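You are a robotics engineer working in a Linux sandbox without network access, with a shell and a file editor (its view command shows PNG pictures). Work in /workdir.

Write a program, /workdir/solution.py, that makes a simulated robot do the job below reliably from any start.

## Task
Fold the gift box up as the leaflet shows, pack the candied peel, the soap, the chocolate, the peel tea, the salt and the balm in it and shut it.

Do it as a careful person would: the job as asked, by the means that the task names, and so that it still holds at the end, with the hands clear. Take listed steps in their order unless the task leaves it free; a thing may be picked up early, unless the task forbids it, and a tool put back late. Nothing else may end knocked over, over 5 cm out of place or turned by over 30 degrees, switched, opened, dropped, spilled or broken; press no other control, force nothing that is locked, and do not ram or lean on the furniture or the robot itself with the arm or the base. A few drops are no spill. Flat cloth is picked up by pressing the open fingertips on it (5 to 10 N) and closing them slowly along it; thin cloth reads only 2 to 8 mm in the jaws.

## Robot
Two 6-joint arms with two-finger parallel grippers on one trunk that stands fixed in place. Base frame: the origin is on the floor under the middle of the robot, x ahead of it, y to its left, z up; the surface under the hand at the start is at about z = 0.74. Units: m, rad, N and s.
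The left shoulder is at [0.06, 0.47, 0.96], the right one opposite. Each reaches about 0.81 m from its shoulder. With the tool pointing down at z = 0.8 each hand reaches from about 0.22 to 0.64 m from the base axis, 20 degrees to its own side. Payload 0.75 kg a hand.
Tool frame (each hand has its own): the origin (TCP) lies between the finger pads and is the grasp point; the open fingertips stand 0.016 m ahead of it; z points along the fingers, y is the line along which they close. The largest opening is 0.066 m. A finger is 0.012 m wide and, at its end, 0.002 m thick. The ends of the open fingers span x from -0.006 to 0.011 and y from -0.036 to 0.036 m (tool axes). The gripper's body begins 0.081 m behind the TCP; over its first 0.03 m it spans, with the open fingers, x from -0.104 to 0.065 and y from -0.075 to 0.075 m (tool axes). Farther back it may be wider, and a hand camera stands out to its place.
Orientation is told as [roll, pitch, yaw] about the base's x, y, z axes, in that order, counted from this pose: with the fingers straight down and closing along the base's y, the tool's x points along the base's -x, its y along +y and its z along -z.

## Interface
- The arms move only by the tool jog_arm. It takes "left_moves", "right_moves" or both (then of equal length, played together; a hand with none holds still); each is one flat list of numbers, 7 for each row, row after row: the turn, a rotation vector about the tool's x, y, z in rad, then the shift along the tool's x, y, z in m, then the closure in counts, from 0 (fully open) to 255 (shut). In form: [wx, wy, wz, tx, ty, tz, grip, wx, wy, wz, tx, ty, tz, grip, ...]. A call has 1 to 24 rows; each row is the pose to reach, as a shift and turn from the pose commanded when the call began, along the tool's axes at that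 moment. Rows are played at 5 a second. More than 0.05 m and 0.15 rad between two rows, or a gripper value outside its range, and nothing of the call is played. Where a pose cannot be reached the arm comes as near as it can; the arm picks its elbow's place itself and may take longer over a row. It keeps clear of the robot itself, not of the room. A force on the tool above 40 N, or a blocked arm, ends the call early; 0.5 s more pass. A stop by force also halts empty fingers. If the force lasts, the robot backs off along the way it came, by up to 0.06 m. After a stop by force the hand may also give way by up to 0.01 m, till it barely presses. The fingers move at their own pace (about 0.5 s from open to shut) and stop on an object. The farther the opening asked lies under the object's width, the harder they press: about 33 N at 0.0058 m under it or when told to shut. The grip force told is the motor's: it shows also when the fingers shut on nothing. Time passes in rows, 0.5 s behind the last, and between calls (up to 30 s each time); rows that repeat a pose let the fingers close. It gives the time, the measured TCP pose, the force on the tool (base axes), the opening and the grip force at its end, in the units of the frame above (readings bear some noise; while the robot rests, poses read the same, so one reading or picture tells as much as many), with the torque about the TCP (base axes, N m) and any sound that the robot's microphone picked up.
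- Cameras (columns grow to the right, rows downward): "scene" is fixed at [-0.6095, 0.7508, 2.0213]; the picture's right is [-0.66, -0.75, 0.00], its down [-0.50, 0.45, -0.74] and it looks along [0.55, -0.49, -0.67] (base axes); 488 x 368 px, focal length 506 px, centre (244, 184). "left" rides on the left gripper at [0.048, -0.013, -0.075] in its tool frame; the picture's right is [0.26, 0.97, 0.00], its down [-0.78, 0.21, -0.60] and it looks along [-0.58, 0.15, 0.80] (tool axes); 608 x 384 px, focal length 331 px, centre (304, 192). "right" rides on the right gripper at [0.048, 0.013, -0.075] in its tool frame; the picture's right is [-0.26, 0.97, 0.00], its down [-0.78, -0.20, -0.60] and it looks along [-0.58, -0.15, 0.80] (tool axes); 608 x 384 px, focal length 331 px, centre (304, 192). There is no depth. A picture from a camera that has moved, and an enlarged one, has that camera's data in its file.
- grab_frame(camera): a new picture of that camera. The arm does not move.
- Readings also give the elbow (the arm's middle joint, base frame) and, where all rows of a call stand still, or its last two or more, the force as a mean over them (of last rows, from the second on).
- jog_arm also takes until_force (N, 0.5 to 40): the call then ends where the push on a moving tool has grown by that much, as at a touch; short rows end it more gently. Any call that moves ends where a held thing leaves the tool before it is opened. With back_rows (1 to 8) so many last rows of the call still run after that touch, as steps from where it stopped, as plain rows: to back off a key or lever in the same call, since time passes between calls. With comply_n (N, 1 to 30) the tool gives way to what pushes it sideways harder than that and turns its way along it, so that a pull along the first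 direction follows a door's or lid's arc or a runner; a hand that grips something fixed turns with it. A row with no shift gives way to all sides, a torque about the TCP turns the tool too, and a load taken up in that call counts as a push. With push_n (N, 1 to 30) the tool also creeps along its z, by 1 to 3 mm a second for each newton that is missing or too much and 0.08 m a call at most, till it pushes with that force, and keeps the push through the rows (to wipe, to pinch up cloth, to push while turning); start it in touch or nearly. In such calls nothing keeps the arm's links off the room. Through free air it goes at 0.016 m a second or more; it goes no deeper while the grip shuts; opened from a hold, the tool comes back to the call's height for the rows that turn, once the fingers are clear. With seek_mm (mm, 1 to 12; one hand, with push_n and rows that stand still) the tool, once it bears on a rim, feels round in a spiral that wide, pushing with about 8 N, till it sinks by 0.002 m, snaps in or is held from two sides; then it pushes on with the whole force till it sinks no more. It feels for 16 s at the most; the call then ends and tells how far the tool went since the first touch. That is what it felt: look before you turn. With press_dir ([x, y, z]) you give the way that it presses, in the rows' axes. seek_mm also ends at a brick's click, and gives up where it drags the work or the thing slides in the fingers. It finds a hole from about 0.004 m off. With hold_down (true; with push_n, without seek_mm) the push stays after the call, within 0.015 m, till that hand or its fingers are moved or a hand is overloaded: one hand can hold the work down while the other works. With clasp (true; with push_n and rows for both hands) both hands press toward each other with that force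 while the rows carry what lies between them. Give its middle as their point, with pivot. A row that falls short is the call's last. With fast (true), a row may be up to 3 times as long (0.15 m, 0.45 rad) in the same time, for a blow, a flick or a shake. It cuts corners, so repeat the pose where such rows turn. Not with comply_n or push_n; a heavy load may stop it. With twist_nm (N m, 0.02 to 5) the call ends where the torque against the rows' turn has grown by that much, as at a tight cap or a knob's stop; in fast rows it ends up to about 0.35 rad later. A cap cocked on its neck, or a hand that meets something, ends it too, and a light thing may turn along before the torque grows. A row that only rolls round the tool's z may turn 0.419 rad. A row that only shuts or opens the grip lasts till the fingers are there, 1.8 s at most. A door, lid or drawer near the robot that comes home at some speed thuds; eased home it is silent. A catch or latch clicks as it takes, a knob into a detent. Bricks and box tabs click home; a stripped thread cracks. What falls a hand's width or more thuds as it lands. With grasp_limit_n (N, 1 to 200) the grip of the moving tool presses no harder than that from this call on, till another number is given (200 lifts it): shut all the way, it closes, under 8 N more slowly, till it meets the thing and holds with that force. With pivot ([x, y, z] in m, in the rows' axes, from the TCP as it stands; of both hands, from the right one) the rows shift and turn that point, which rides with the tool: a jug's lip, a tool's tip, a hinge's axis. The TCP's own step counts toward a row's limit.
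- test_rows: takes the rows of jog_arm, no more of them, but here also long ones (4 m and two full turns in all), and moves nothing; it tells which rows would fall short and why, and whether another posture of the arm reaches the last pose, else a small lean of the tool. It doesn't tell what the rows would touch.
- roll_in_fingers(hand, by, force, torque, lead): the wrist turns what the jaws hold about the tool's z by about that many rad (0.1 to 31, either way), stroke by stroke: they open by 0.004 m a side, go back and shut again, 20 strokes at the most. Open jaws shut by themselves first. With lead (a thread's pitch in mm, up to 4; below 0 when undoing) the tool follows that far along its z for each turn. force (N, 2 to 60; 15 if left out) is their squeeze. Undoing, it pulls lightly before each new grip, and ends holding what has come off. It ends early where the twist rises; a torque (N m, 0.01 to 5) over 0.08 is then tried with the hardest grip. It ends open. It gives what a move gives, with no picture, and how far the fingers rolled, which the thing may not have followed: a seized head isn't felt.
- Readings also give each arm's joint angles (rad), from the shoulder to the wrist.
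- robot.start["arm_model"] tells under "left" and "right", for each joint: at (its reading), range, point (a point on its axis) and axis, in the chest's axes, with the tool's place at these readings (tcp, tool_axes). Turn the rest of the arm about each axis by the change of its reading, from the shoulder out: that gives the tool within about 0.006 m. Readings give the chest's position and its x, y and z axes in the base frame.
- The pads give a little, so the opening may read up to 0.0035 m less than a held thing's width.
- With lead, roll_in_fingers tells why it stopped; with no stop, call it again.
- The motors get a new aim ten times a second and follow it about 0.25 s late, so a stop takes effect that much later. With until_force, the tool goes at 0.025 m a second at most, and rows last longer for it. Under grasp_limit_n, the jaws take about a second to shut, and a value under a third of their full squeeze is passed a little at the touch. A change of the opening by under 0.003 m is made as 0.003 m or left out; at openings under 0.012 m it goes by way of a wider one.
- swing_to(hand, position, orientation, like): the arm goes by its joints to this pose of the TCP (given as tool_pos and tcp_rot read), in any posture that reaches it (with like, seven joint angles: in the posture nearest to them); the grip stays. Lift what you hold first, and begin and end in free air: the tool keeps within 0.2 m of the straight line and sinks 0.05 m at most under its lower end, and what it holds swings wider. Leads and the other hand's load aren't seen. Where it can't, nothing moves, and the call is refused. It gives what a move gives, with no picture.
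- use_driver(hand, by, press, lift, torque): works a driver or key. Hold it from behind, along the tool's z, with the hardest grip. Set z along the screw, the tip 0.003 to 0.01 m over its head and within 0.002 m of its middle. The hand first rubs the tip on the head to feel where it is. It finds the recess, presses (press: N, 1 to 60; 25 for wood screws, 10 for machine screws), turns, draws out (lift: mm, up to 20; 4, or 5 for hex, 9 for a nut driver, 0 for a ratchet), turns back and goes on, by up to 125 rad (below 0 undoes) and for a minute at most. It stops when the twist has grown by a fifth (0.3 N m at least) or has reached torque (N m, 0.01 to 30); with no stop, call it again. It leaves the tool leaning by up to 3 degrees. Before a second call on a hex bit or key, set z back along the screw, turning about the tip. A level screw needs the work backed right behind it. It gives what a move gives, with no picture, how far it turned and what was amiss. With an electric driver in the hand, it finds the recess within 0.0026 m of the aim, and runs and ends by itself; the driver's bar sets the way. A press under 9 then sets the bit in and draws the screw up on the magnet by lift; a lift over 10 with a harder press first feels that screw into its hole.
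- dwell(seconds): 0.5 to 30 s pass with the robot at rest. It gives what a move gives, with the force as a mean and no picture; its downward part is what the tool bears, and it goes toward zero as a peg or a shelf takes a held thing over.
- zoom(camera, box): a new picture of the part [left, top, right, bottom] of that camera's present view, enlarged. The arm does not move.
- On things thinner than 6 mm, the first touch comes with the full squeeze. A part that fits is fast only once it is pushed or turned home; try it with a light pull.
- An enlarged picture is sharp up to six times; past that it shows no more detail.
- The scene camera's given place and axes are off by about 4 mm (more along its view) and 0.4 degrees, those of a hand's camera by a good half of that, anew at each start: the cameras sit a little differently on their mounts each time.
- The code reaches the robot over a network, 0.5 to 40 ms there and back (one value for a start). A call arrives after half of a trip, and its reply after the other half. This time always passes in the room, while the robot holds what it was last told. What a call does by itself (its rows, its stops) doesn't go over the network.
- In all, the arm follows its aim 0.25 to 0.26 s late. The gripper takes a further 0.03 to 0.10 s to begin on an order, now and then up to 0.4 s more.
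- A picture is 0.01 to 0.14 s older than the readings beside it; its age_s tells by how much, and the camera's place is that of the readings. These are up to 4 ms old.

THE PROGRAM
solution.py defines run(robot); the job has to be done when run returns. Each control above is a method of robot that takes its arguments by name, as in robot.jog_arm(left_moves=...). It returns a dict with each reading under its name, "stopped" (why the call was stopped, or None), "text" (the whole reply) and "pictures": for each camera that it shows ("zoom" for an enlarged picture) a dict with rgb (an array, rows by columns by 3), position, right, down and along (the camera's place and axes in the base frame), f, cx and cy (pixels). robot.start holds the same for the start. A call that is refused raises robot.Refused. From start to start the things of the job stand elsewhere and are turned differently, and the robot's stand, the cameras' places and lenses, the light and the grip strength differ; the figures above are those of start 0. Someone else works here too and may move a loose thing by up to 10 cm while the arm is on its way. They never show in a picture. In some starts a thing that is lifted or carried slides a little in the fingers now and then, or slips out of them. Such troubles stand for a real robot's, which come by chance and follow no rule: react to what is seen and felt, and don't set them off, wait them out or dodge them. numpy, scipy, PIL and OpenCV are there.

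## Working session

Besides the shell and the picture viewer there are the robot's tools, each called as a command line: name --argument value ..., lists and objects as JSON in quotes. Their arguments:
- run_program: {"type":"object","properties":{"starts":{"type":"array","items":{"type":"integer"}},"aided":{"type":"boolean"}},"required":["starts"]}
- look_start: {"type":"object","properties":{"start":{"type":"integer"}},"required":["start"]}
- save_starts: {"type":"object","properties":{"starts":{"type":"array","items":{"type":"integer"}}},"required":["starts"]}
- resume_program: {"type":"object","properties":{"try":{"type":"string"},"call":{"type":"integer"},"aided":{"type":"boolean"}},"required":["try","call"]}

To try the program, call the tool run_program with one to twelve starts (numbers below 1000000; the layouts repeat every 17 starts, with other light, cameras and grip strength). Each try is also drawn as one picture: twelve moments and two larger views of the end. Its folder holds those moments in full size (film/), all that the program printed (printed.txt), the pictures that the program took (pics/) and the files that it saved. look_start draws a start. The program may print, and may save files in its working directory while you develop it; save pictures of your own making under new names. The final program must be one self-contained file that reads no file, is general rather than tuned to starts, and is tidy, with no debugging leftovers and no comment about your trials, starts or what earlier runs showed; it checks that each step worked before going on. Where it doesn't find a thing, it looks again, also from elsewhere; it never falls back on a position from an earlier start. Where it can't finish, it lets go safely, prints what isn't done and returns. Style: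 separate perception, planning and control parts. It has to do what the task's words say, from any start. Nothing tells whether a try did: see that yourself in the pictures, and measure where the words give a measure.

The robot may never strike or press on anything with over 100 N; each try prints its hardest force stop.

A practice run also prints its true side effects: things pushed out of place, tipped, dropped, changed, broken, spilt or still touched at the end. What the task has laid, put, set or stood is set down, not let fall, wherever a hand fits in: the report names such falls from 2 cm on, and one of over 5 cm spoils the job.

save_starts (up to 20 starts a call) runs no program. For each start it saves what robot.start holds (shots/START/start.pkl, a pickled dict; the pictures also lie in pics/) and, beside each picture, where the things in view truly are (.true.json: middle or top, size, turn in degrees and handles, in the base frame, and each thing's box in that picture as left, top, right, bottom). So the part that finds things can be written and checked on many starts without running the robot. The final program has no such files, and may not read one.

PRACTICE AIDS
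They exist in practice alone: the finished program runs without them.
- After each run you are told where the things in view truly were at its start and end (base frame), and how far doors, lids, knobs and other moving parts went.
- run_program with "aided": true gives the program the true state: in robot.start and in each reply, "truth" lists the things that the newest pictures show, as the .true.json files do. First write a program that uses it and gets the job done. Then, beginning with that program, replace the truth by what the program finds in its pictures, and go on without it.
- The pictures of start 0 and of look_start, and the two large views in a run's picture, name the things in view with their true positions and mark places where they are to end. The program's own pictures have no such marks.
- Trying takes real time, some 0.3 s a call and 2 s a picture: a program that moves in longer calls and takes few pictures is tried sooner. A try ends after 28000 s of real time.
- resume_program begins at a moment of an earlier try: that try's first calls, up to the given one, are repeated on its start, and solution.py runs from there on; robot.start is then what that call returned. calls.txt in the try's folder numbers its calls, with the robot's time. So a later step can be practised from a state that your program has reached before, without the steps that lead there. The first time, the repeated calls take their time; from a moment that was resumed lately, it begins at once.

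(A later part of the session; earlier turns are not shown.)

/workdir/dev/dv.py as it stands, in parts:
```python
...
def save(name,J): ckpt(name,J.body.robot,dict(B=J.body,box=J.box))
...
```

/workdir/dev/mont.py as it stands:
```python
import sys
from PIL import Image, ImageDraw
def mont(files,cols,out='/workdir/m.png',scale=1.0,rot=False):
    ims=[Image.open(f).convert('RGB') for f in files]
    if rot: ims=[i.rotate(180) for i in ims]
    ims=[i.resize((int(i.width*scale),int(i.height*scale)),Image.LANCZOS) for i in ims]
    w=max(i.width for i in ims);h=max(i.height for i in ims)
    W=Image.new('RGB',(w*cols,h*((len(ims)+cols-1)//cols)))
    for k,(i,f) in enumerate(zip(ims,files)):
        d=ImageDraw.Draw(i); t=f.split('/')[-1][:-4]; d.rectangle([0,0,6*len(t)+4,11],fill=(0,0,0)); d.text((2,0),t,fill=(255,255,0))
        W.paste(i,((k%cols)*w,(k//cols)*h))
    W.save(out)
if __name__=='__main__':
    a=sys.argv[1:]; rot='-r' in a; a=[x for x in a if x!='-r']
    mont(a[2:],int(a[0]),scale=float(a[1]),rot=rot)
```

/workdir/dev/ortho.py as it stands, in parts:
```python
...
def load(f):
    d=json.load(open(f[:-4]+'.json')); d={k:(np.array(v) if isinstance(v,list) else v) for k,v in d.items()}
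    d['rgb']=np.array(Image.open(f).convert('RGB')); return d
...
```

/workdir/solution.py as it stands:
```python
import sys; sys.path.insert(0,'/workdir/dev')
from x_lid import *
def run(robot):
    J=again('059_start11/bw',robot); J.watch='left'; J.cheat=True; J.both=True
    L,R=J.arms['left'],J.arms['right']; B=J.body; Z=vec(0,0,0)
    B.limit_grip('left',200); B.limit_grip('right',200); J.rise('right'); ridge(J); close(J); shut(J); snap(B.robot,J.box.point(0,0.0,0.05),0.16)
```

```bash
cd /workdir && ls runs/029_start11 | head -30; ls runs/045_start11 | head; cat runs/029_start11/printed.txt | tail -32; echo ----; cat runs/032_start11/printed.txt | tail -20; echo ---; cat runs/045_start11/printed.txt; echo ---; cat runs/046_start11/printed.txt; cat dev/load.py
```

```text
calls.txt
film
film.png
held.pkl
iw.pkl
ov424.png
ov449.png
ov475.png
ov500.png
ov518.png
ov532.png
ov546.png
ov559.png
ov579.png
ov628.png
pics
printed.txt
raised.pkl
rolled.pkl
solution.py
view424.pkl
view449.pkl
view475.pkl
view500.pkl
view518.pkl
view532.pkl
view546.pkl
view559.pkl
view579.pkl
view628.pkl
calls.txt
film
film.png
pics
pressed.pkl
printed.txt
shifted.pkl
solution.py
[424] wall top 14: (376.7,201.0,0.1) RS=79 LS=80 RBE=75 LBE=75 RFE=75 LFE=75 sh=0.95 | box [0.377, 0.204, 0.742] y0 t0 RS=79 LS=80 LBE=76 RFE=75 LFE=75 WT=1 IW=-1
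[449] wall top 14: (376.0,211.3,-0.4) RS=80 LS=80 RBE=75 LBE=75 RFE=75 LFE=75 WT=2 sh=0.94 | box [0.377, 0.214, 0.742] y0 t0 RS=79 LS=80 LBE=76 RFE=75 LFE=75 WT=2 IW=-1
[475] wall top 14: (377.6,226.7,-0.6) RS=80 LS=80 RBE=75 LBE=75 RFE=75 LFE=75 WT=2 sh=0.95 | box [0.378, 0.229, 0.742] y-1 t0 RS=79 LS=80 LBE=76 RFE=75 LFE=75 WT=2 IW=-1
[500] wall top 14: (380.5,239.0,-0.9) RS=80 LS=80 RBE=75 LBE=75 RFE=76 LFE=75 WT=5 sh=0.96 | box [0.381, 0.241, 0.742] y-1 t0 RS=79 LS=80 LBE=76 RFE=75 LFE=75 WT=5 IW=-1
[518] wall top 25: (380.7,242.8,-1.8) RS=80 LS=80 RBE=75 LBE=75 RFE=76 LFE=75 WT=17 sh=0.96 | box [0.381, 0.246, 0.742] y-2 t0 RS=79 LS=80 RBE=75 LBE=76 RFE=75 LFE=75 WT=8 IW=10
[532] wall top 34: (381.2,248.6,-2.8) RS=80 LS=80 RBE=75 LBE=75 RFE=76 LFE=75 WT=27 sh=0.95 | box [0.381, 0.251, 0.742] y-3 t0 RS=79 LS=80 RBE=75 LBE=76 RFE=75 LFE=75 WT=11 IW=18
[546] wall top 43: (381.2,262.3,-3.5) RS=80 LS=80 RBE=75 LBE=75 RFE=76 LFE=75 WT=32 sh=0.97 | box [0.381, 0.265, 0.742] y-3 t0 RS=79 LS=80 RBE=75 LBE=76 RFE=75 LFE=75 FW=-1 WT=9 IW=27
CKPT iw 546
[556] drag: (370.0,45.0,-3.5) RS=80 LS=80 RBE=75 LBE=75 RFE=76 LFE=75 WT=32 sh=0.97 | box [0.37, 0.045, 0.741] y0 t0 RS=78 LS=80 RBE=75 LBE=76 RFE=75 LFE=75
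[559] seen: (369.7,41.6,-0.1) RS=80 LS=80 RBE=75 LBE=75 RFE=76 LFE=75 WT=35 sh=0.99 | box [0.37, 0.045, 0.741] y0 t0 RS=78 LS=80 RBE=75 LBE=76 RFE=75 LFE=75
CKPT held 559
[566]   gripped: w=2.9 sq=20 F=9 e=[ 0.4  0.3 -0.7] | box [0.37, 0.045, 0.741] y0 t0 RS=78 LS=80 RBE=75 LBE=76 LFE=75 WT=9 IW=26
[573]   raised: w=2.7 sq=20 F=4 e=[ 9.5 -7.7  2.1] | box [0.37, 0.045, 0.741] y0 t0 RS=74 LS=76 RBE=75 LBE=76 LFE=88 FW=84 WT=10 IW=16
[579] raise: (370.0,37.3,-0.1) RS=79 LS=80 RBE=75 LBE=75 RFE=76 LFE=75 FW=50 WT=13 IW=12 sh=0.85 | box [0.37, 0.045, 0.741] y0 t0 RS=74 LS=76 RBE=75 LBE=76 RFE=79 FW=47 WT=9 IW=21
CKPT raised 579
[585]   ready: w=65.9 sq=0 F=9 e=[ 1.4 -1.7 -1. ] | box [0.37, 0.045, 0.741] y0 t0 RS=74 LS=76 RBE=75 LBE=76 RFE=79 FW=47 WT=9 IW=21
[587]   formed (75, 40, 50): w=65.9 sq=0 F=9 e=[-0.3  0.3  0.6] | box [0.37, 0.045, 0.741] y0 t0 RS=74 RBE=75 LBE=76 RFE=82 LFE=83 FW=69 WT=15 IW=32
[589]   formed (90, 60, 45): w=50.6 sq=0 F=9 e=[0.  1.3 1.1] | box [0.37, 0.045, 0.741] y0 t0 RS=74 RBE=75 LBE=76 RFE=92 LFE=90 FW=87 WT=20 IW=41
[595]   formed (90, 90, 30): w=51.2 sq=4 F=12 e=[ 2.8 17.4 20.7] | box [0.37, 0.045, 0.741] y0 t0 RS=77 RBE=75 LBE=76 RFE=97 LFE=95 FW=88 WT=20 IW=68
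[601]   formed (90, 115, 22): w=46.2 sq=2 F=23 e=[ 6.  19.1 32. ] | box [0.37, 0.045, 0.741] y0 t0 RS=81 RBE=75 LBE=76 RFE=93 LFE=93 FW=91 WT=14 IW=93
[607]   formed (90, 135, 15): w=37.0 sq=4 F=17 e=[ 9.2 18.7 28.8] | box [0.37, 0.045, 0.741] y0 t0 RS=83 RBE=75 LBE=76 RFE=89 LFE=89 FW=89 WT=27 IW=104
  STOP 608 stopped in row 3 (right hand): the held thing left the tool; the commanded pose is now the measured one
[613]   formed (90, 155, 8): w=26.2 sq=4 F=14 e=[ 7.6 13.5 23.5] | box [0.372, 0.048, 0.741] y1 t0 RS=85 RBE=75 LBE=76 RFE=90 LFE=90 FW=89 WT=26 IW=113
[619]   formed (90, 175, 2): w=14.5 sq=5 F=13 e=[ 5.9 25.3 37.7] | box [0.371, 0.046, 0.742] y1 t0 RS=87 RBE=75 LBE=76 RFE=90 LFE=90 FW=90 WT=44 IW=122
[622]   squeezed: w=9.0 sq=17 F=10 e=[ 5.4 21.6 35.2] | box [0.37, 0.044, 0.742] y1 t0 RS=88 RBE=75 LBE=76 RFE=90 LFE=90 FW=90 WT=59 IW=120
[628] roll: (378.6,43.4,2.4) RS=90 LS=90 RBE=75 LBE=75 RFE=90 LFE=90 FW=90 WT=90 IW=90 sh=0.28 | box [0.371, 0.042, 0.742] y1 t0 RS=79 LS=80 RBE=75 LBE=76 RFE=79 FW=52 WT=32 IW=72
CKPT rolled 628
----
[ 0.2 -4.1 17.7]
[634]   ready: w=65.9 sq=0 F=7 e=[ 0.1 -0.1 -0.5] | box [0.37, 0.044, 0.741] y1 t0 RS=79 LS=80 RBE=75 LBE=76 RFE=79 LFE=80 FW=52 WT=32 IW=72
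[636]   formed (52, 32, 72): w=52.9 sq=0 F=8 e=[1.4 0.5 0.2] | box [0.37, 0.044, 0.741] y1 t0 RS=79 LS=80 RBE=75 LBE=76 RFE=79 LFE=80 FW=52 WT=32 IW=72
[638]   formed (70, 32, 72): w=47.5 sq=0 F=9 e=[0.6 0.8 0. ] | box [0.37, 0.044, 0.741] y1 t0 RS=78 LS=80 RBE=75 LBE=76 RFE=80 LFE=81 FW=56 WT=32 IW=73
  STOP 639 stopped in row 8 (right hand): the held thing left the tool; the commanded pose is now the measured one
[641]   formed (88, 35, 75): w=41.2 sq=1 F=3 e=[5.5 1.4 7.3] | box [0.371, 0.046, 0.741] y2 t0 RS=80 LS=81 RBE=75 LBE=76 RFE=88 LFE=88 FW=83 WT=28 IW=72
  STOP 642 stopped in row 8 (right hand): the held thing left the tool; the commanded pose is now the measured one
[644]   formed (90, 50, 85): w=31.1 sq=2 F=11 e=[5.5 3.8 7.5] | box [0.371, 0.047, 0.741] y2 t0 RS=83 LS=83 RBE=75 LBE=76 RFE=90 LFE=90 FW=88 WT=32 IW=93
[646]   formed (90, 70, 90): w=23.3 sq=14 F=10 e=[ 5.6  6.6 11. ] | box [0.371, 0.047, 0.741] y2 t0 RS=84 LS=84 RBE=75 LBE=76 RFE=90 LFE=90 FW=89 WT=34 IW=106
[648]   formed (90, 82, 90): w=16.8 sq=13 F=10 e=[ 5.5  6.6 10.8] | box [0.371, 0.047, 0.741] y2 t0 RS=86 LS=86 LBE=76 RFE=90 LFE=90 FW=89 WT=45 IW=112
[650]   formed (90, 90, 90): w=10.3 sq=8 F=15 e=[ 5.7  6.  10.1] | box [0.371, 0.047, 0.741] y2 t0 RS=88 LS=88 LBE=76 RFE=90 LFE=90 FW=90 WT=54 IW=121
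[653]   squeezed: w=8.4 sq=24 F=19 e=[5.8 5.2 9.2] | box [0.371, 0.047, 0.741] y2 t0 RS=88 LS=88 LBE=76 RFE=90 LFE=90 FW=90 WT=59 IW=120
CKPT sq 653
[655]   tilt -5: w=9.2 sq=25 F=13 e=[5.8 4.9 8.9] | box [0.371, 0.047, 0.741] y2 t0 RS=88 LS=88 LBE=76 RFE=90 LFE=90 FW=90 WT=60 IW=119
[657]   tilt -10: w=11.1 sq=24 F=15 e=[6.  4.3 8.5] | box [0.371, 0.047, 0.741] y2 t0 RS=88 LS=88 LBE=76 RFE=90 LFE=90 FW=90 WT=60 IW=119
[659]   back: w=8.4 sq=25 F=18 e=[5.4 4.9 7.4] | box [0.371, 0.046, 0.741] y1 t0 RS=88 LS=88 LBE=76 RFE=90 LFE=90 FW=90 WT=60 IW=119
[667] roll: (379.9,16.4,1.3) RS=90 LS=90 RBE=75 LBE=75 RFE=90 LFE=90 FW=90 WT=90 IW=90 sh=0.68 | box [0.371, 0.046, 0.741] y1 t0 RS=79 LS=80 RBE=75 LBE=76 RFE=79 LFE=80 FW=52 WT=34 IW=72
CKPT rolled 667
---
L [ 1.  39.9  2. ] [  0.   0. -16.] R [  4.6 -77.3  33.4]
[656]   opened: w=22.3 sq=1 F=9 e=[-0.6  1.9  0.6] | box [0.371, 0.047, 0.741] y2 t0 RS=87.7 RBE=75.1 LBE=75.6 RFE=89.5 FW=89.1 WT=51.3 IW=109.3
[659]   shifted: w=20.4 sq=4 F=16 e=[-9.8  6.8 -3.5] | box [0.373, 0.047, 0.741] y2 t0 RS=86.9 RBE=75.1 LBE=75.6 RFE=89.6 FW=89.5 WT=46.3 IW=113.3
R [ 58.9 -70.4  28.6] 0.0204
[662]   lifted: w=0.0 sq=19 F=5 e=[-2.9  1.  -1.9] | box [0.383, 0.042, 0.741] y2 t0 RS=87.2 LS=87.2 RBE=75.1 LBE=75.6 FW=89.7 WT=48.1 IW=115.3
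CKPT shifted 662
R [ 56.6 -73.7  27.6] 0.0185
[670]   hover: w=0.0 sq=19 F=4 e=[-1.  -1.6  1.6] | box [0.384, 0.041, 0.742] y2 t0 RS=87.3 LS=87.3 RBE=75.1 LBE=75.6 LFE=89.6 FW=89.8 WT=48.1 IW=116.4
clock: 994.7
left_tool_pos: [0.305, -0.0346, 0.8297]
left_tcp_rot: [0.04, -0.501, -1.616]
left_ft_force: [-2.2, 3.0, -1.0]
left_ft_torque: [0.04, -0.02, -0.1]
left_grip_width: 0.0
left_gripper_force: 19.3
left_joint angles: [1.038, 0.623, 0.0, 1.527, 0.426, 0.585, -0.878]
left_elbow: [0.1739, 0.2779
[674]   push 0: w=0.0 sq=19 F=5 e=[-0.1 -1.   0.6] | box [0.384, 0.041, 0.742] y2 t0 RS=87.3 LS=87.3 RBE=75.1 LBE=75.6 LFE=89.6 FW=89.8 WT=48.1 IW=116.4
L [-76.8 -77.5  60.2]
[677]   push 6: w=0.0 sq=19 F=10 e=[-0.2  0.1 -0.7] | box [0.384, 0.041, 0.742] y2 t0 RS=87.6 LS=87.6 RBE=75.1 LBE=75.6 LFE=89.6 FW=89.9 WT=52.6 IW=117.3
L [-76.9 -76.3  58.8]
[680]   push 12: w=0.0 sq=19 F=15 e=[-0.4  1.2 -1.2] | box [0.384, 0.042, 0.741] y2 t0 RS=87.9 LS=87.9 RBE=75.1 LBE=75.6 LFE=90.1 FW=90.3 WT=60.4 IW=115.6
L [-77.1 -75.2  58.3]
[683]   push 18: w=0.0 sq=19 F=20 e=[-0.1  1.7 -2.2] | box [0.383, 0.042, 0.742] y2 t0 RS=88.3 LS=88.3 RBE=75.1 LBE=75.6 LFE=89.7 FW=90.1 WT=70.1 IW=109.9
L [-76.8 -74.6  57.2]
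  SOUND 685 heard: click, click ['stopped', 'text', 'clock', 'chest position', 'chest axes', 'heard', 'truth', 'pictures']
[686]   push 24: w=0.0 sq=19 F=25 e=[-0.3  2.4 -3.2] | box [0.383, 0.042, 0.742] y2 t0 RS=88.8 LS=88.8 RBE=75.1 LBE=75.6 LFE=89.9 FW=90.3 WT=79.6 IW=100.8
L [-77.  -73.9  56.3]
[688]   waited: w=0.0 sq=19 F=23 e=[-0.3  2.4 -3.2] | box [0.383, 0.042, 0.742] y2 t0 RS=88.8 LS=88.8 RBE=75.1 LBE=75.6 LFE=89.9 FW=90.3 WT=79.6 IW=100.7
CKPT pressed 689
---
None
[692]   left off: w=0.0 sq=19 F=7 e=[1.3 0.8 0.1] | box [0.384, 0.043, 0.741] y2 t0 RS=88.8 LS=88.8 RBE=75.1 LFE=89.6 FW=89.7 WT=79.6 IW=100.8
[695]   right off: w=29.8 sq=0 F=5 e=[ 1.3 -1.7 -5.2] | box [0.384, 0.043, 0.742] y2 t0 RS=88.8 LS=88.8 RBE=75.1 LFE=89.6 FW=89.6 WT=78.2 IW=100.9
[697]   waited: w=29.8 sq=0 F=4 e=[ 1.3 -1.7 -4.9] | box [0.384, 0.043, 0.742] y2 t0 RS=88.8 LS=88.8 RBE=75.1 LFE=89.6 FW=89.6 WT=78.2 IW=100.9
   cheat wall top 82 78.2
[702] latched: (383.5,40.5,2.0) RS=90 LS=89 RBE=76 LBE=75 RFE=90 LFE=90 FW=90 WT=78 IW=98 sh=0.97 | box [0.384, 0.043, 0.742] y2 t0 RS=88.8 LS=88.8 LBE=75.6 LFE=89.6 FW=89.6 WT=78.2 IW=100.9
[707] latched: (383.8,40.9,2.2) RS=90 LS=89 RBE=76 LBE=75 RFE=90 LFE=90 FW=91 WT=77 IW=98 sh=0.99 | box [0.384, 0.043, 0.742] y2 t0 RS=88.8 LS=88.8 RBE=75.1 LBE=75.6 WT=78.2
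CKPT latched 707
"""dev: load all src files in one namespace"""
import glob
for _f in sorted(glob.glob('/workdir/src/*.py')):
    exec(compile(open(_f).read(),_f,'exec'),globals())
np.set_printoptions(precision=1,suppress=True,linewidth=200)
```

```bash
cd /workdir && python3 - <<'E'
import json
for i in range(17):
    import glob
    d={}
    for f in sorted(glob.glob(f'shots/{i}/pics/*.true.json')):
        t=json.load(open(f)); t=t if isinstance(t,list) else t.get('things',t)
        for x in t: d[x['name']]=x
    b=d.get('gift box'); print(i,b['centre'] if 'centre' in b else b.get('middle'),b.get('yaw'),' | ',' '.join(f"{n[:4]}({x['centre'][0]:.2f},{x['centre'][1]:.2f})" for n,x in d.items() if not n.startswith('gift')))
print(json.dumps([x for n,x in d.items() if not n.startswith('gift box ')],indent=0)[:1500].replace('\n',''))
E
```

```text
0 [0.389, 0.055, 0.741] 5.0  |  cand(0.31,-0.25) soap(0.46,-0.26) choc(0.57,-0.21) peel(0.35,-0.36) salt(0.42,-0.41) balm(0.50,-0.36)
1 [0.421, 0.021, 0.741] 11.0  |  cand(0.35,-0.23) soap(0.45,-0.25) choc(0.55,-0.25) peel(0.35,-0.37) salt(0.45,-0.36) balm(0.55,-0.34)
2 [0.44, 0.025, 0.741] -17.0  |  cand(0.31,-0.20) soap(0.46,-0.27) choc(0.56,-0.20) peel(0.32,-0.30) salt(0.44,-0.39) balm(0.54,-0.37)
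3 [0.419, 0.076, 0.741] -19.0  |  cand(0.34,-0.23) soap(0.48,-0.22) choc(0.56,-0.18) peel(0.37,-0.34) salt(0.47,-0.37) balm(0.56,-0.40)
4 [0.423, 0.055, 0.741] 22.0  |  cand(0.31,-0.19) soap(0.44,-0.24) choc(0.54,-0.18) peel(0.33,-0.36) salt(0.47,-0.33) balm(0.61,-0.38)
5 [0.437, 0.055, 0.741] -17.0  |  cand(0.42,-0.33) soap(0.42,-0.24) choc(0.53,-0.21) peel(0.30,-0.33) salt(0.48,-0.34) balm(0.47,-0.43)
6 [0.462, 0.044, 0.741] 3.0  |  cand(0.33,-0.25) soap(0.42,-0.28) choc(0.52,-0.21) peel(0.31,-0.41) salt(0.48,-0.36) balm(0.56,-0.34)
7 [0.458, 0.067, 0.741] 0.0  |  cand(0.30,-0.20) soap(0.44,-0.29) choc(0.57,-0.28) peel(0.33,-0.34) salt(0.45,-0.37) balm(0.54,-0.41)
8 [0.42, 0.064, 0.741] 25.0  |  cand(0.32,-0.17) soap(0.42,-0.23) choc(0.54,-0.25) peel(0.30,-0.29) salt(0.43,-0.38) balm(0.67,-0.23)
9 [0.442, 0.071, 0.741] 15.0  |  cand(0.34,-0.16) soap(0.42,-0.22) choc(0.51,-0.25) peel(0.32,-0.25) salt(0.44,-0.33) balm(0.53,-0.35)
10 [0.428, 0.044, 0.741] -16.0  |  cand(0.31,-0.20) soap(0.42,-0.26) choc(0.57,-0.30) peel(0.32,-0.32) salt(0.44,-0.40) balm(0.57,-0.40)
11 [0.399, 0.06, 0.741] 14.0  |  cand(0.35,-0.23) soap(0.48,-0.24) choc(0.57,-0.16) peel(0.30,-0.37) salt(0.42,-0.36) balm(0.61,-0.33)
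12 [0.421, 0.048, 0.741] 34.0  |  cand(0.30,-0.25) soap(0.47,-0.27) choc(0.57,-0.23) peel(0.31,-0.33) salt(0.44,-0.36) balm(0.53,-0.36)
13 [0.395, 0.057, 0.741] -19.0  |  cand(0.31,-0.19) soap(0.44,-0.24) choc(0.51,-0.24) peel(0.38,-0.36) salt(0.47,-0.40) balm(0.54,-0.33)
14 [0.449, 0.036, 0.741] 6.0  |  cand(0.34,-0.27) soap(0.43,-0.25) choc(0.55,-0.24) peel(0.30,-0.38) salt(0.42,-0.35) balm(0.59,-0.36)
15 [0.409, 0.053, 0.741] -34.0  |  cand(0.33,-0.24) soap(0.41,-0.23) choc(0.55,-0.19) peel(0.38,-0.33) salt(0.46,-0.36) balm(0.54,-0.35)
16 [0.45, 0.056, 0.741] -10.0  |  cand(0.37,-0.28) soap(0.46,-0.29) choc(0.55,-0.20) peel(0.30,-0.33) salt(0.44,-0.39) balm(0.62,-0.29)
[{"name": "gift box","centre": [0.45,0.056,0.741],"size": [0.193,0.163,0.003],"yaw": -10.0,"tilt": 0,"foot_top_z": [0.74,0.743],"box": [178,184,271,241]},{"name": "candied peel","centre": [0.372,-0.277,0.749],"size": [0.052,0.042,0.018],"yaw": -108.0,"tilt": 0,"foot_top_z": [0.74,0.758],"box": [263,133,282,149]},{"name": "soap","centre": [0.462,-0.286,0.749],"size": [0.052,0.04,0.018],"yaw": -101.0,"tilt": 0,"foot_top_z": [0.74,0.758],"box": [235,129,253,144]},{"name": "chocolate","centre": [0.545,-0.204,0.748],"size": [0.052,0.042,0.017],"yaw": -91.0,"tilt": 0,"foot_top_z": [0.74,0.757],"box": [203,141,221,157]},{"name": "peel tea","centre": [0.298,-0.327,0.749],"size": [0.046,0.046,0.018],"yaw": -92.0,"tilt": 0,"foot_top_z": [0.74,0.758],"box": [292,130,299,141]},{"name": "salt","centre": [0.442,-0.394,0.749],"size": [0.046,0.046,0.018],"yaw": -105.0,"tilt": 0,"foot_top_z": [0.74,0.758],"box": [249,113,263,125]},{"name": "balm","centre": [0.617,-0.294,0.748],"size": [0.044,0.044,0.017],"yaw": -106.0,"tilt": 0,"foot_top_z": [0.74,0.757],"box": [189,125,203,137]}]
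```

```bash
cd /workdir && cat runs/029_start11/solution.py; cat runs/042_start11/solution.py; cat runs/045_start11/solution.py; cat runs/046_start11/solution.py; cat runs/025_start11/solution.py; cat runs/026_start11/solution.py; cat runs/050_start11/solution.py; cat runs/059_start11/solution.py; python3 dev/mont.py 3 1.0 shots/12/pics/000_scene.png shots/15/pics/000_scene.png shots/13/pics/000_scene.png shots/8/pics/000_scene.png shots/0/pics/000_scene.png shots/6/pics/000_scene.png
```

```text
import sys; sys.path.insert(0,'/workdir/dev')
from dv import *
def run(robot):
    J=again('026_start11/ears',robot); J.cheat=False; J.verbose=False
    Z=np.zeros(3)
    J.fold_flat_panel('left','wall top',0.0,0.058,Z,28); save('iw',J)
    J.press('left',0,0.04,16,35); J.drag_to(vec(0.37,0.045,J.box.place[2]),['left']); J.note('drag')
    J.survey('right',0,-0.1,'wall top'); J.note('seen'); save('held',J)
    J.watch='right'; J.verbose=True
    J.raise_front_wall(); J.survey('right',0,-0.1); J.note('raise'); save('raised',J)
    J.roll_front_wall(); J.survey('right',0,-0.05); J.note('roll'); save('rolled',J)
import sys; sys.path.insert(0,'/workdir/dev')
from dv import *
def run(robot):
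    J=again('032_start11/sq',robot); J.watch='left'; J.cheat=True
    L,R=J.arms['left'],J.arms['right']; B=J.body
    J.move('left',[Step(L.tool,push=0),shifted(L.tool,vec(0,0.02,0.08))]); B.swing('left',L.aim)
    J.note('  lifted')
    print('R', apply(inverse(J.box.frame),apply(R.tool,TIP))*1000, R.width, R.tool[:3,2])
    B.limit_grip('right',4)
    J.move('right',[Step(R.tool,push=0)]+[Step(width=0.016)]*3)
    J.watch='right'; J.note('  opened')
    J.move('right',[shifted(R.goal,J.box.way(0.05,0))],0.03)
    J.move('right',[Step(width=0)]*6)
    J.note('  shifted')
    print('R', apply(inverse(J.box.frame),apply(R.tool,TIP))*1000, R.width, R.tool[:3,2])
    save('shifted',J)
    J.watch='left'
    pt=J.box.point(-0.07,-0.076,0.06)
    T=finger_pose(pt,leaning(vec(1,0,0),17),vec(1,0,0))
    if not L.at_ease(T): T=finger_pose(pt,leaning(vec(1,0,0),17),vec(-1,0,0))
    J.go_over('left',shifted(T,0.03*UP),0,0.16)
    J.move('left',[shifted(T,0.012*UP)]); J.make_good('left',shifted(T,0.012*UP))
    J.note('  hover'); snap(B.robot,pt,0.1)
    for f in (0,6,12,18,24):
        J.move('left',[Step(shifted(L.goal,UP*(T[2,3]-L.goal[2,3])),push=-f*UP)]*3,0.02)
        B.wait(2)
        J.note(f'  push {f}'); print('L', apply(inverse(J.box.frame),apply(L.tool,TIP))*1000)
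    B.wait(8); J.note('  waited'); snap(B.robot,pt,0.1)
    save('pressed',J)
import sys; sys.path.insert(0,'/workdir/dev')
from dv import *
def run(robot):
    J=again('032_start11/sq',robot); J.watch='right'; J.cheat=True
    L,R=J.arms['left'],J.arms['right']; B=J.body
    J.box=Box((0.371,0.044,0.03),J.box.angles)
    loc=lambda a: apply(inverse(J.box.frame),apply(a.tool,TIP))*1000
    print('L',loc(L),L.push,'R',loc(R))
    B.limit_grip('right',5)
    J.move('right',[Step(R.tool,push=0)]+[Step(width=0.022)]*3)
    J.note('  opened')
    J.move('right',[shifted(R.goal,J.box.way(0.065,0))],0.03)
    J.move('right',[Step(width=0)]*6)
    J.note('  shifted'); print('R', loc(R), R.width)
    J.move('left',[Step(L.tool,push=0),shifted(L.tool,vec(0,0.02,0.06))]); B.swing('left',L.aim)
    J.watch='left'; J.note('  lifted')
    save('shifted',J)
    b=[t for t in B.robot.truth if t['name']=='gift box'][0]
    yaw=rad(b['yaw']); J.box=Box((b['centre'][0],b['centre'][1]-0.002,yaw),J.box.angles)
    print('R', loc(R), R.width)
    pt=J.box.point(-0.078,-0.076,0.0595)
    T=hand_pose(pt,leaning(J.box.way(0,-1),30),J.box.way(1,0))
    J.go_over('left',shifted(T,vec(0,0.06,0.03)),0,0.11)
    J.move('left',[shifted(T,0.012*UP)]); J.make_good('left',shifted(T,0.012*UP))
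    J.note('  hover'); print(B.reply['text'][:300]); snap(B.robot,pt,0.1)
    for f in (0,6,12,18,24):
        J.move('left',[Step(shifted(L.goal,UP*(T[2,3]-L.goal[2,3])),push=-f*UP)]*3,0.02)
        B.wait(2)
        J.note(f'  push {f}'); print('L', loc(L))
    B.wait(8); J.note('  waited'); snap(B.robot,pt,0.1)
    save('pressed',J)
import sys; sys.path.insert(0,'/workdir/dev')
from dv import *
def run(robot):
    J=again('045_start11/pressed',robot); J.watch='left'; J.cheat=True
    L,R=J.arms['left'],J.arms['right']; B=J.body
    print(repr(B.reply.get('heard')))
    J.rise('left'); J.park('left'); J.note('  left off')
    J.watch='right'
    J.let_go('right',0.03); J.note('  right off'); B.wait(8); J.note('  waited')
    J.box=J.box.folded({'wall top':rad(82),'inner wall':rad(98)})
    J.survey('right',0,-0.03); J.note('latched'); snap(B.robot,J.box.point(0,0),0.16)
    J.park('right')
    J.survey('left',0,0.05); J.note('latched')
    save('latched',J)
import sys; sys.path.insert(0,'/workdir/dev')
from dv import *
def run(robot):
    robot=Rec(robot); J=DevJob(Body(robot)); J.cheat=True
    J.get_bearings(); J.note('cal'); save('cal',J)
    J.square_up(FOLDING_PLACE); print('lift',[round(a.lift*1000,1) for a in J.arms.values()])
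    J.survey('left',0,0.03); J.note('squared'); save('sq',J)
    Z=np.zeros(3)
    J.fold_flat_panel('left','left side',0.04,0.0547,Z,75)
    J.fold_flat_panel('left','right side',0.06,0.0547,J.box.way(0,-0.15),75)
    save('sides',J)
import sys; sys.path.insert(0,'/workdir/dev')
from dv import *
def run(robot):
    J=again('025_start11/sides',robot); J.cheat=False
    J.carry('left','left side',(-0.129,0.05,0),(1,0),vec(0.38,0.19,0))
    J.survey('left',0,0.0); J.note('carried'); save('carried',J)
    J.press('right',-0.06,-0.175,14,38); J.note('hold')
    for n in ('left back ear','right back ear','right front ear'):
        J.fold_ear('left',n); J.survey('left',0,0.0); J.note(n)
    J.park('left'); J.press('right',0.07,-0.175,14,38); J.note('hold')
    J.fold_ear('left','left front ear'); J.survey('left',0,0.0); J.note('lfe')
    J.park('right'); save('ears',J)
import sys; sys.path.insert(0,'/workdir/dev')
from dv import *
def run(robot):
    J=again('046_start11/latched',robot); J.watch='left'; J.cheat=True; J.verbose=False
    L,R=J.arms['left'],J.arms['right']; B=J.body; Z=vec(0,0,0)
    J.press('left',0,0.02,14,35); J.drag_to(vec(0.41,0.06,J.box.place[2]),['left']); J.survey('left',0,0.15)
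    J.fold_flat_panel('left','left lid wing',0.016,0.047,Z,80); save('lw',J)
    J.fold_flat_panel('left','right lid wing',0.016,0.047,vec(0,0.2,0),80); save('rw',J)
    J.fold_flat_panel('left','lid flap',0.0,0.0462,Z,80); save('flap',J)
    snap(B.robot,J.box.point(0,0.12,0.03),0.22)
import sys; sys.path.insert(0,'/workdir/dev')
from x_lid import *
def run(robot):
    J=again('050_start11/rw',robot); J.watch='left'; J.cheat=True; J.verbose=False
    L,R=J.arms['left'],J.arms['right']; B=J.body; Z=vec(0,0,0)
    J.fold_flat_panel('left','lid flap',0.0,0.0462,Z,45)
    J.box=J.box.folded({'wall top':rad(78),'inner wall':rad(101),'front wall':rad(89.6)})
    J.carry('left','left side',(-0.13,0.03,0),(1,0),vec(0.37,0.02,0)); J.survey('left',0,0.1); J.note('carried')
    ridge(J)
    for n in ('left back ear','right back ear'): J.fold_ear('left',n)
    J.rise('right'); J.park('right'); J.survey('left',0,0.06); J.note('ears'); save('ears',J)
    lift_lid(J); push_up(J); save('bw',J); J.verbose=True; J.both=True
    J.rise('right'); ridge(J); close(J); shut(J); snap(B.robot,J.box.point(0,0.0,0.05),0.16)
```

View /workdir/m.png

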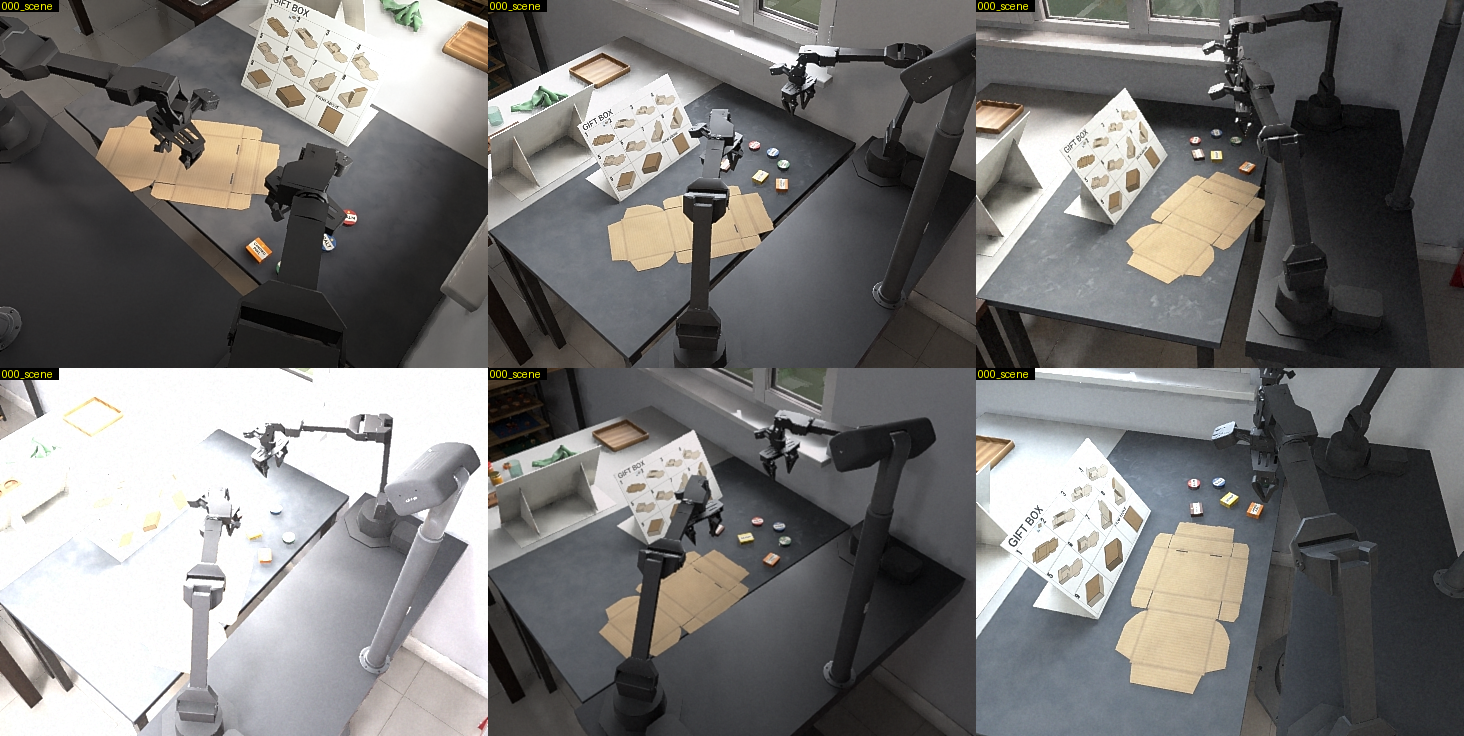

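```bash
cd /workdir && python3 - <<'E'
import sys; sys.path.insert(0,'dev')
from PIL import Image
W=Image.new('RGB',(456*4,288*4))
for k,i in enumerate([0,1,2,3,4,5,6,7,8,9,10,11,12,13,15,16]):
    W.paste(Image.open(f'shots/{i}/pics/000_right.png').convert('RGB').resize((456,288),Image.LANCZOS),((k%4)*456,(k//4)*288))
W.save('m.png')
E
```

```text
(no output)
```

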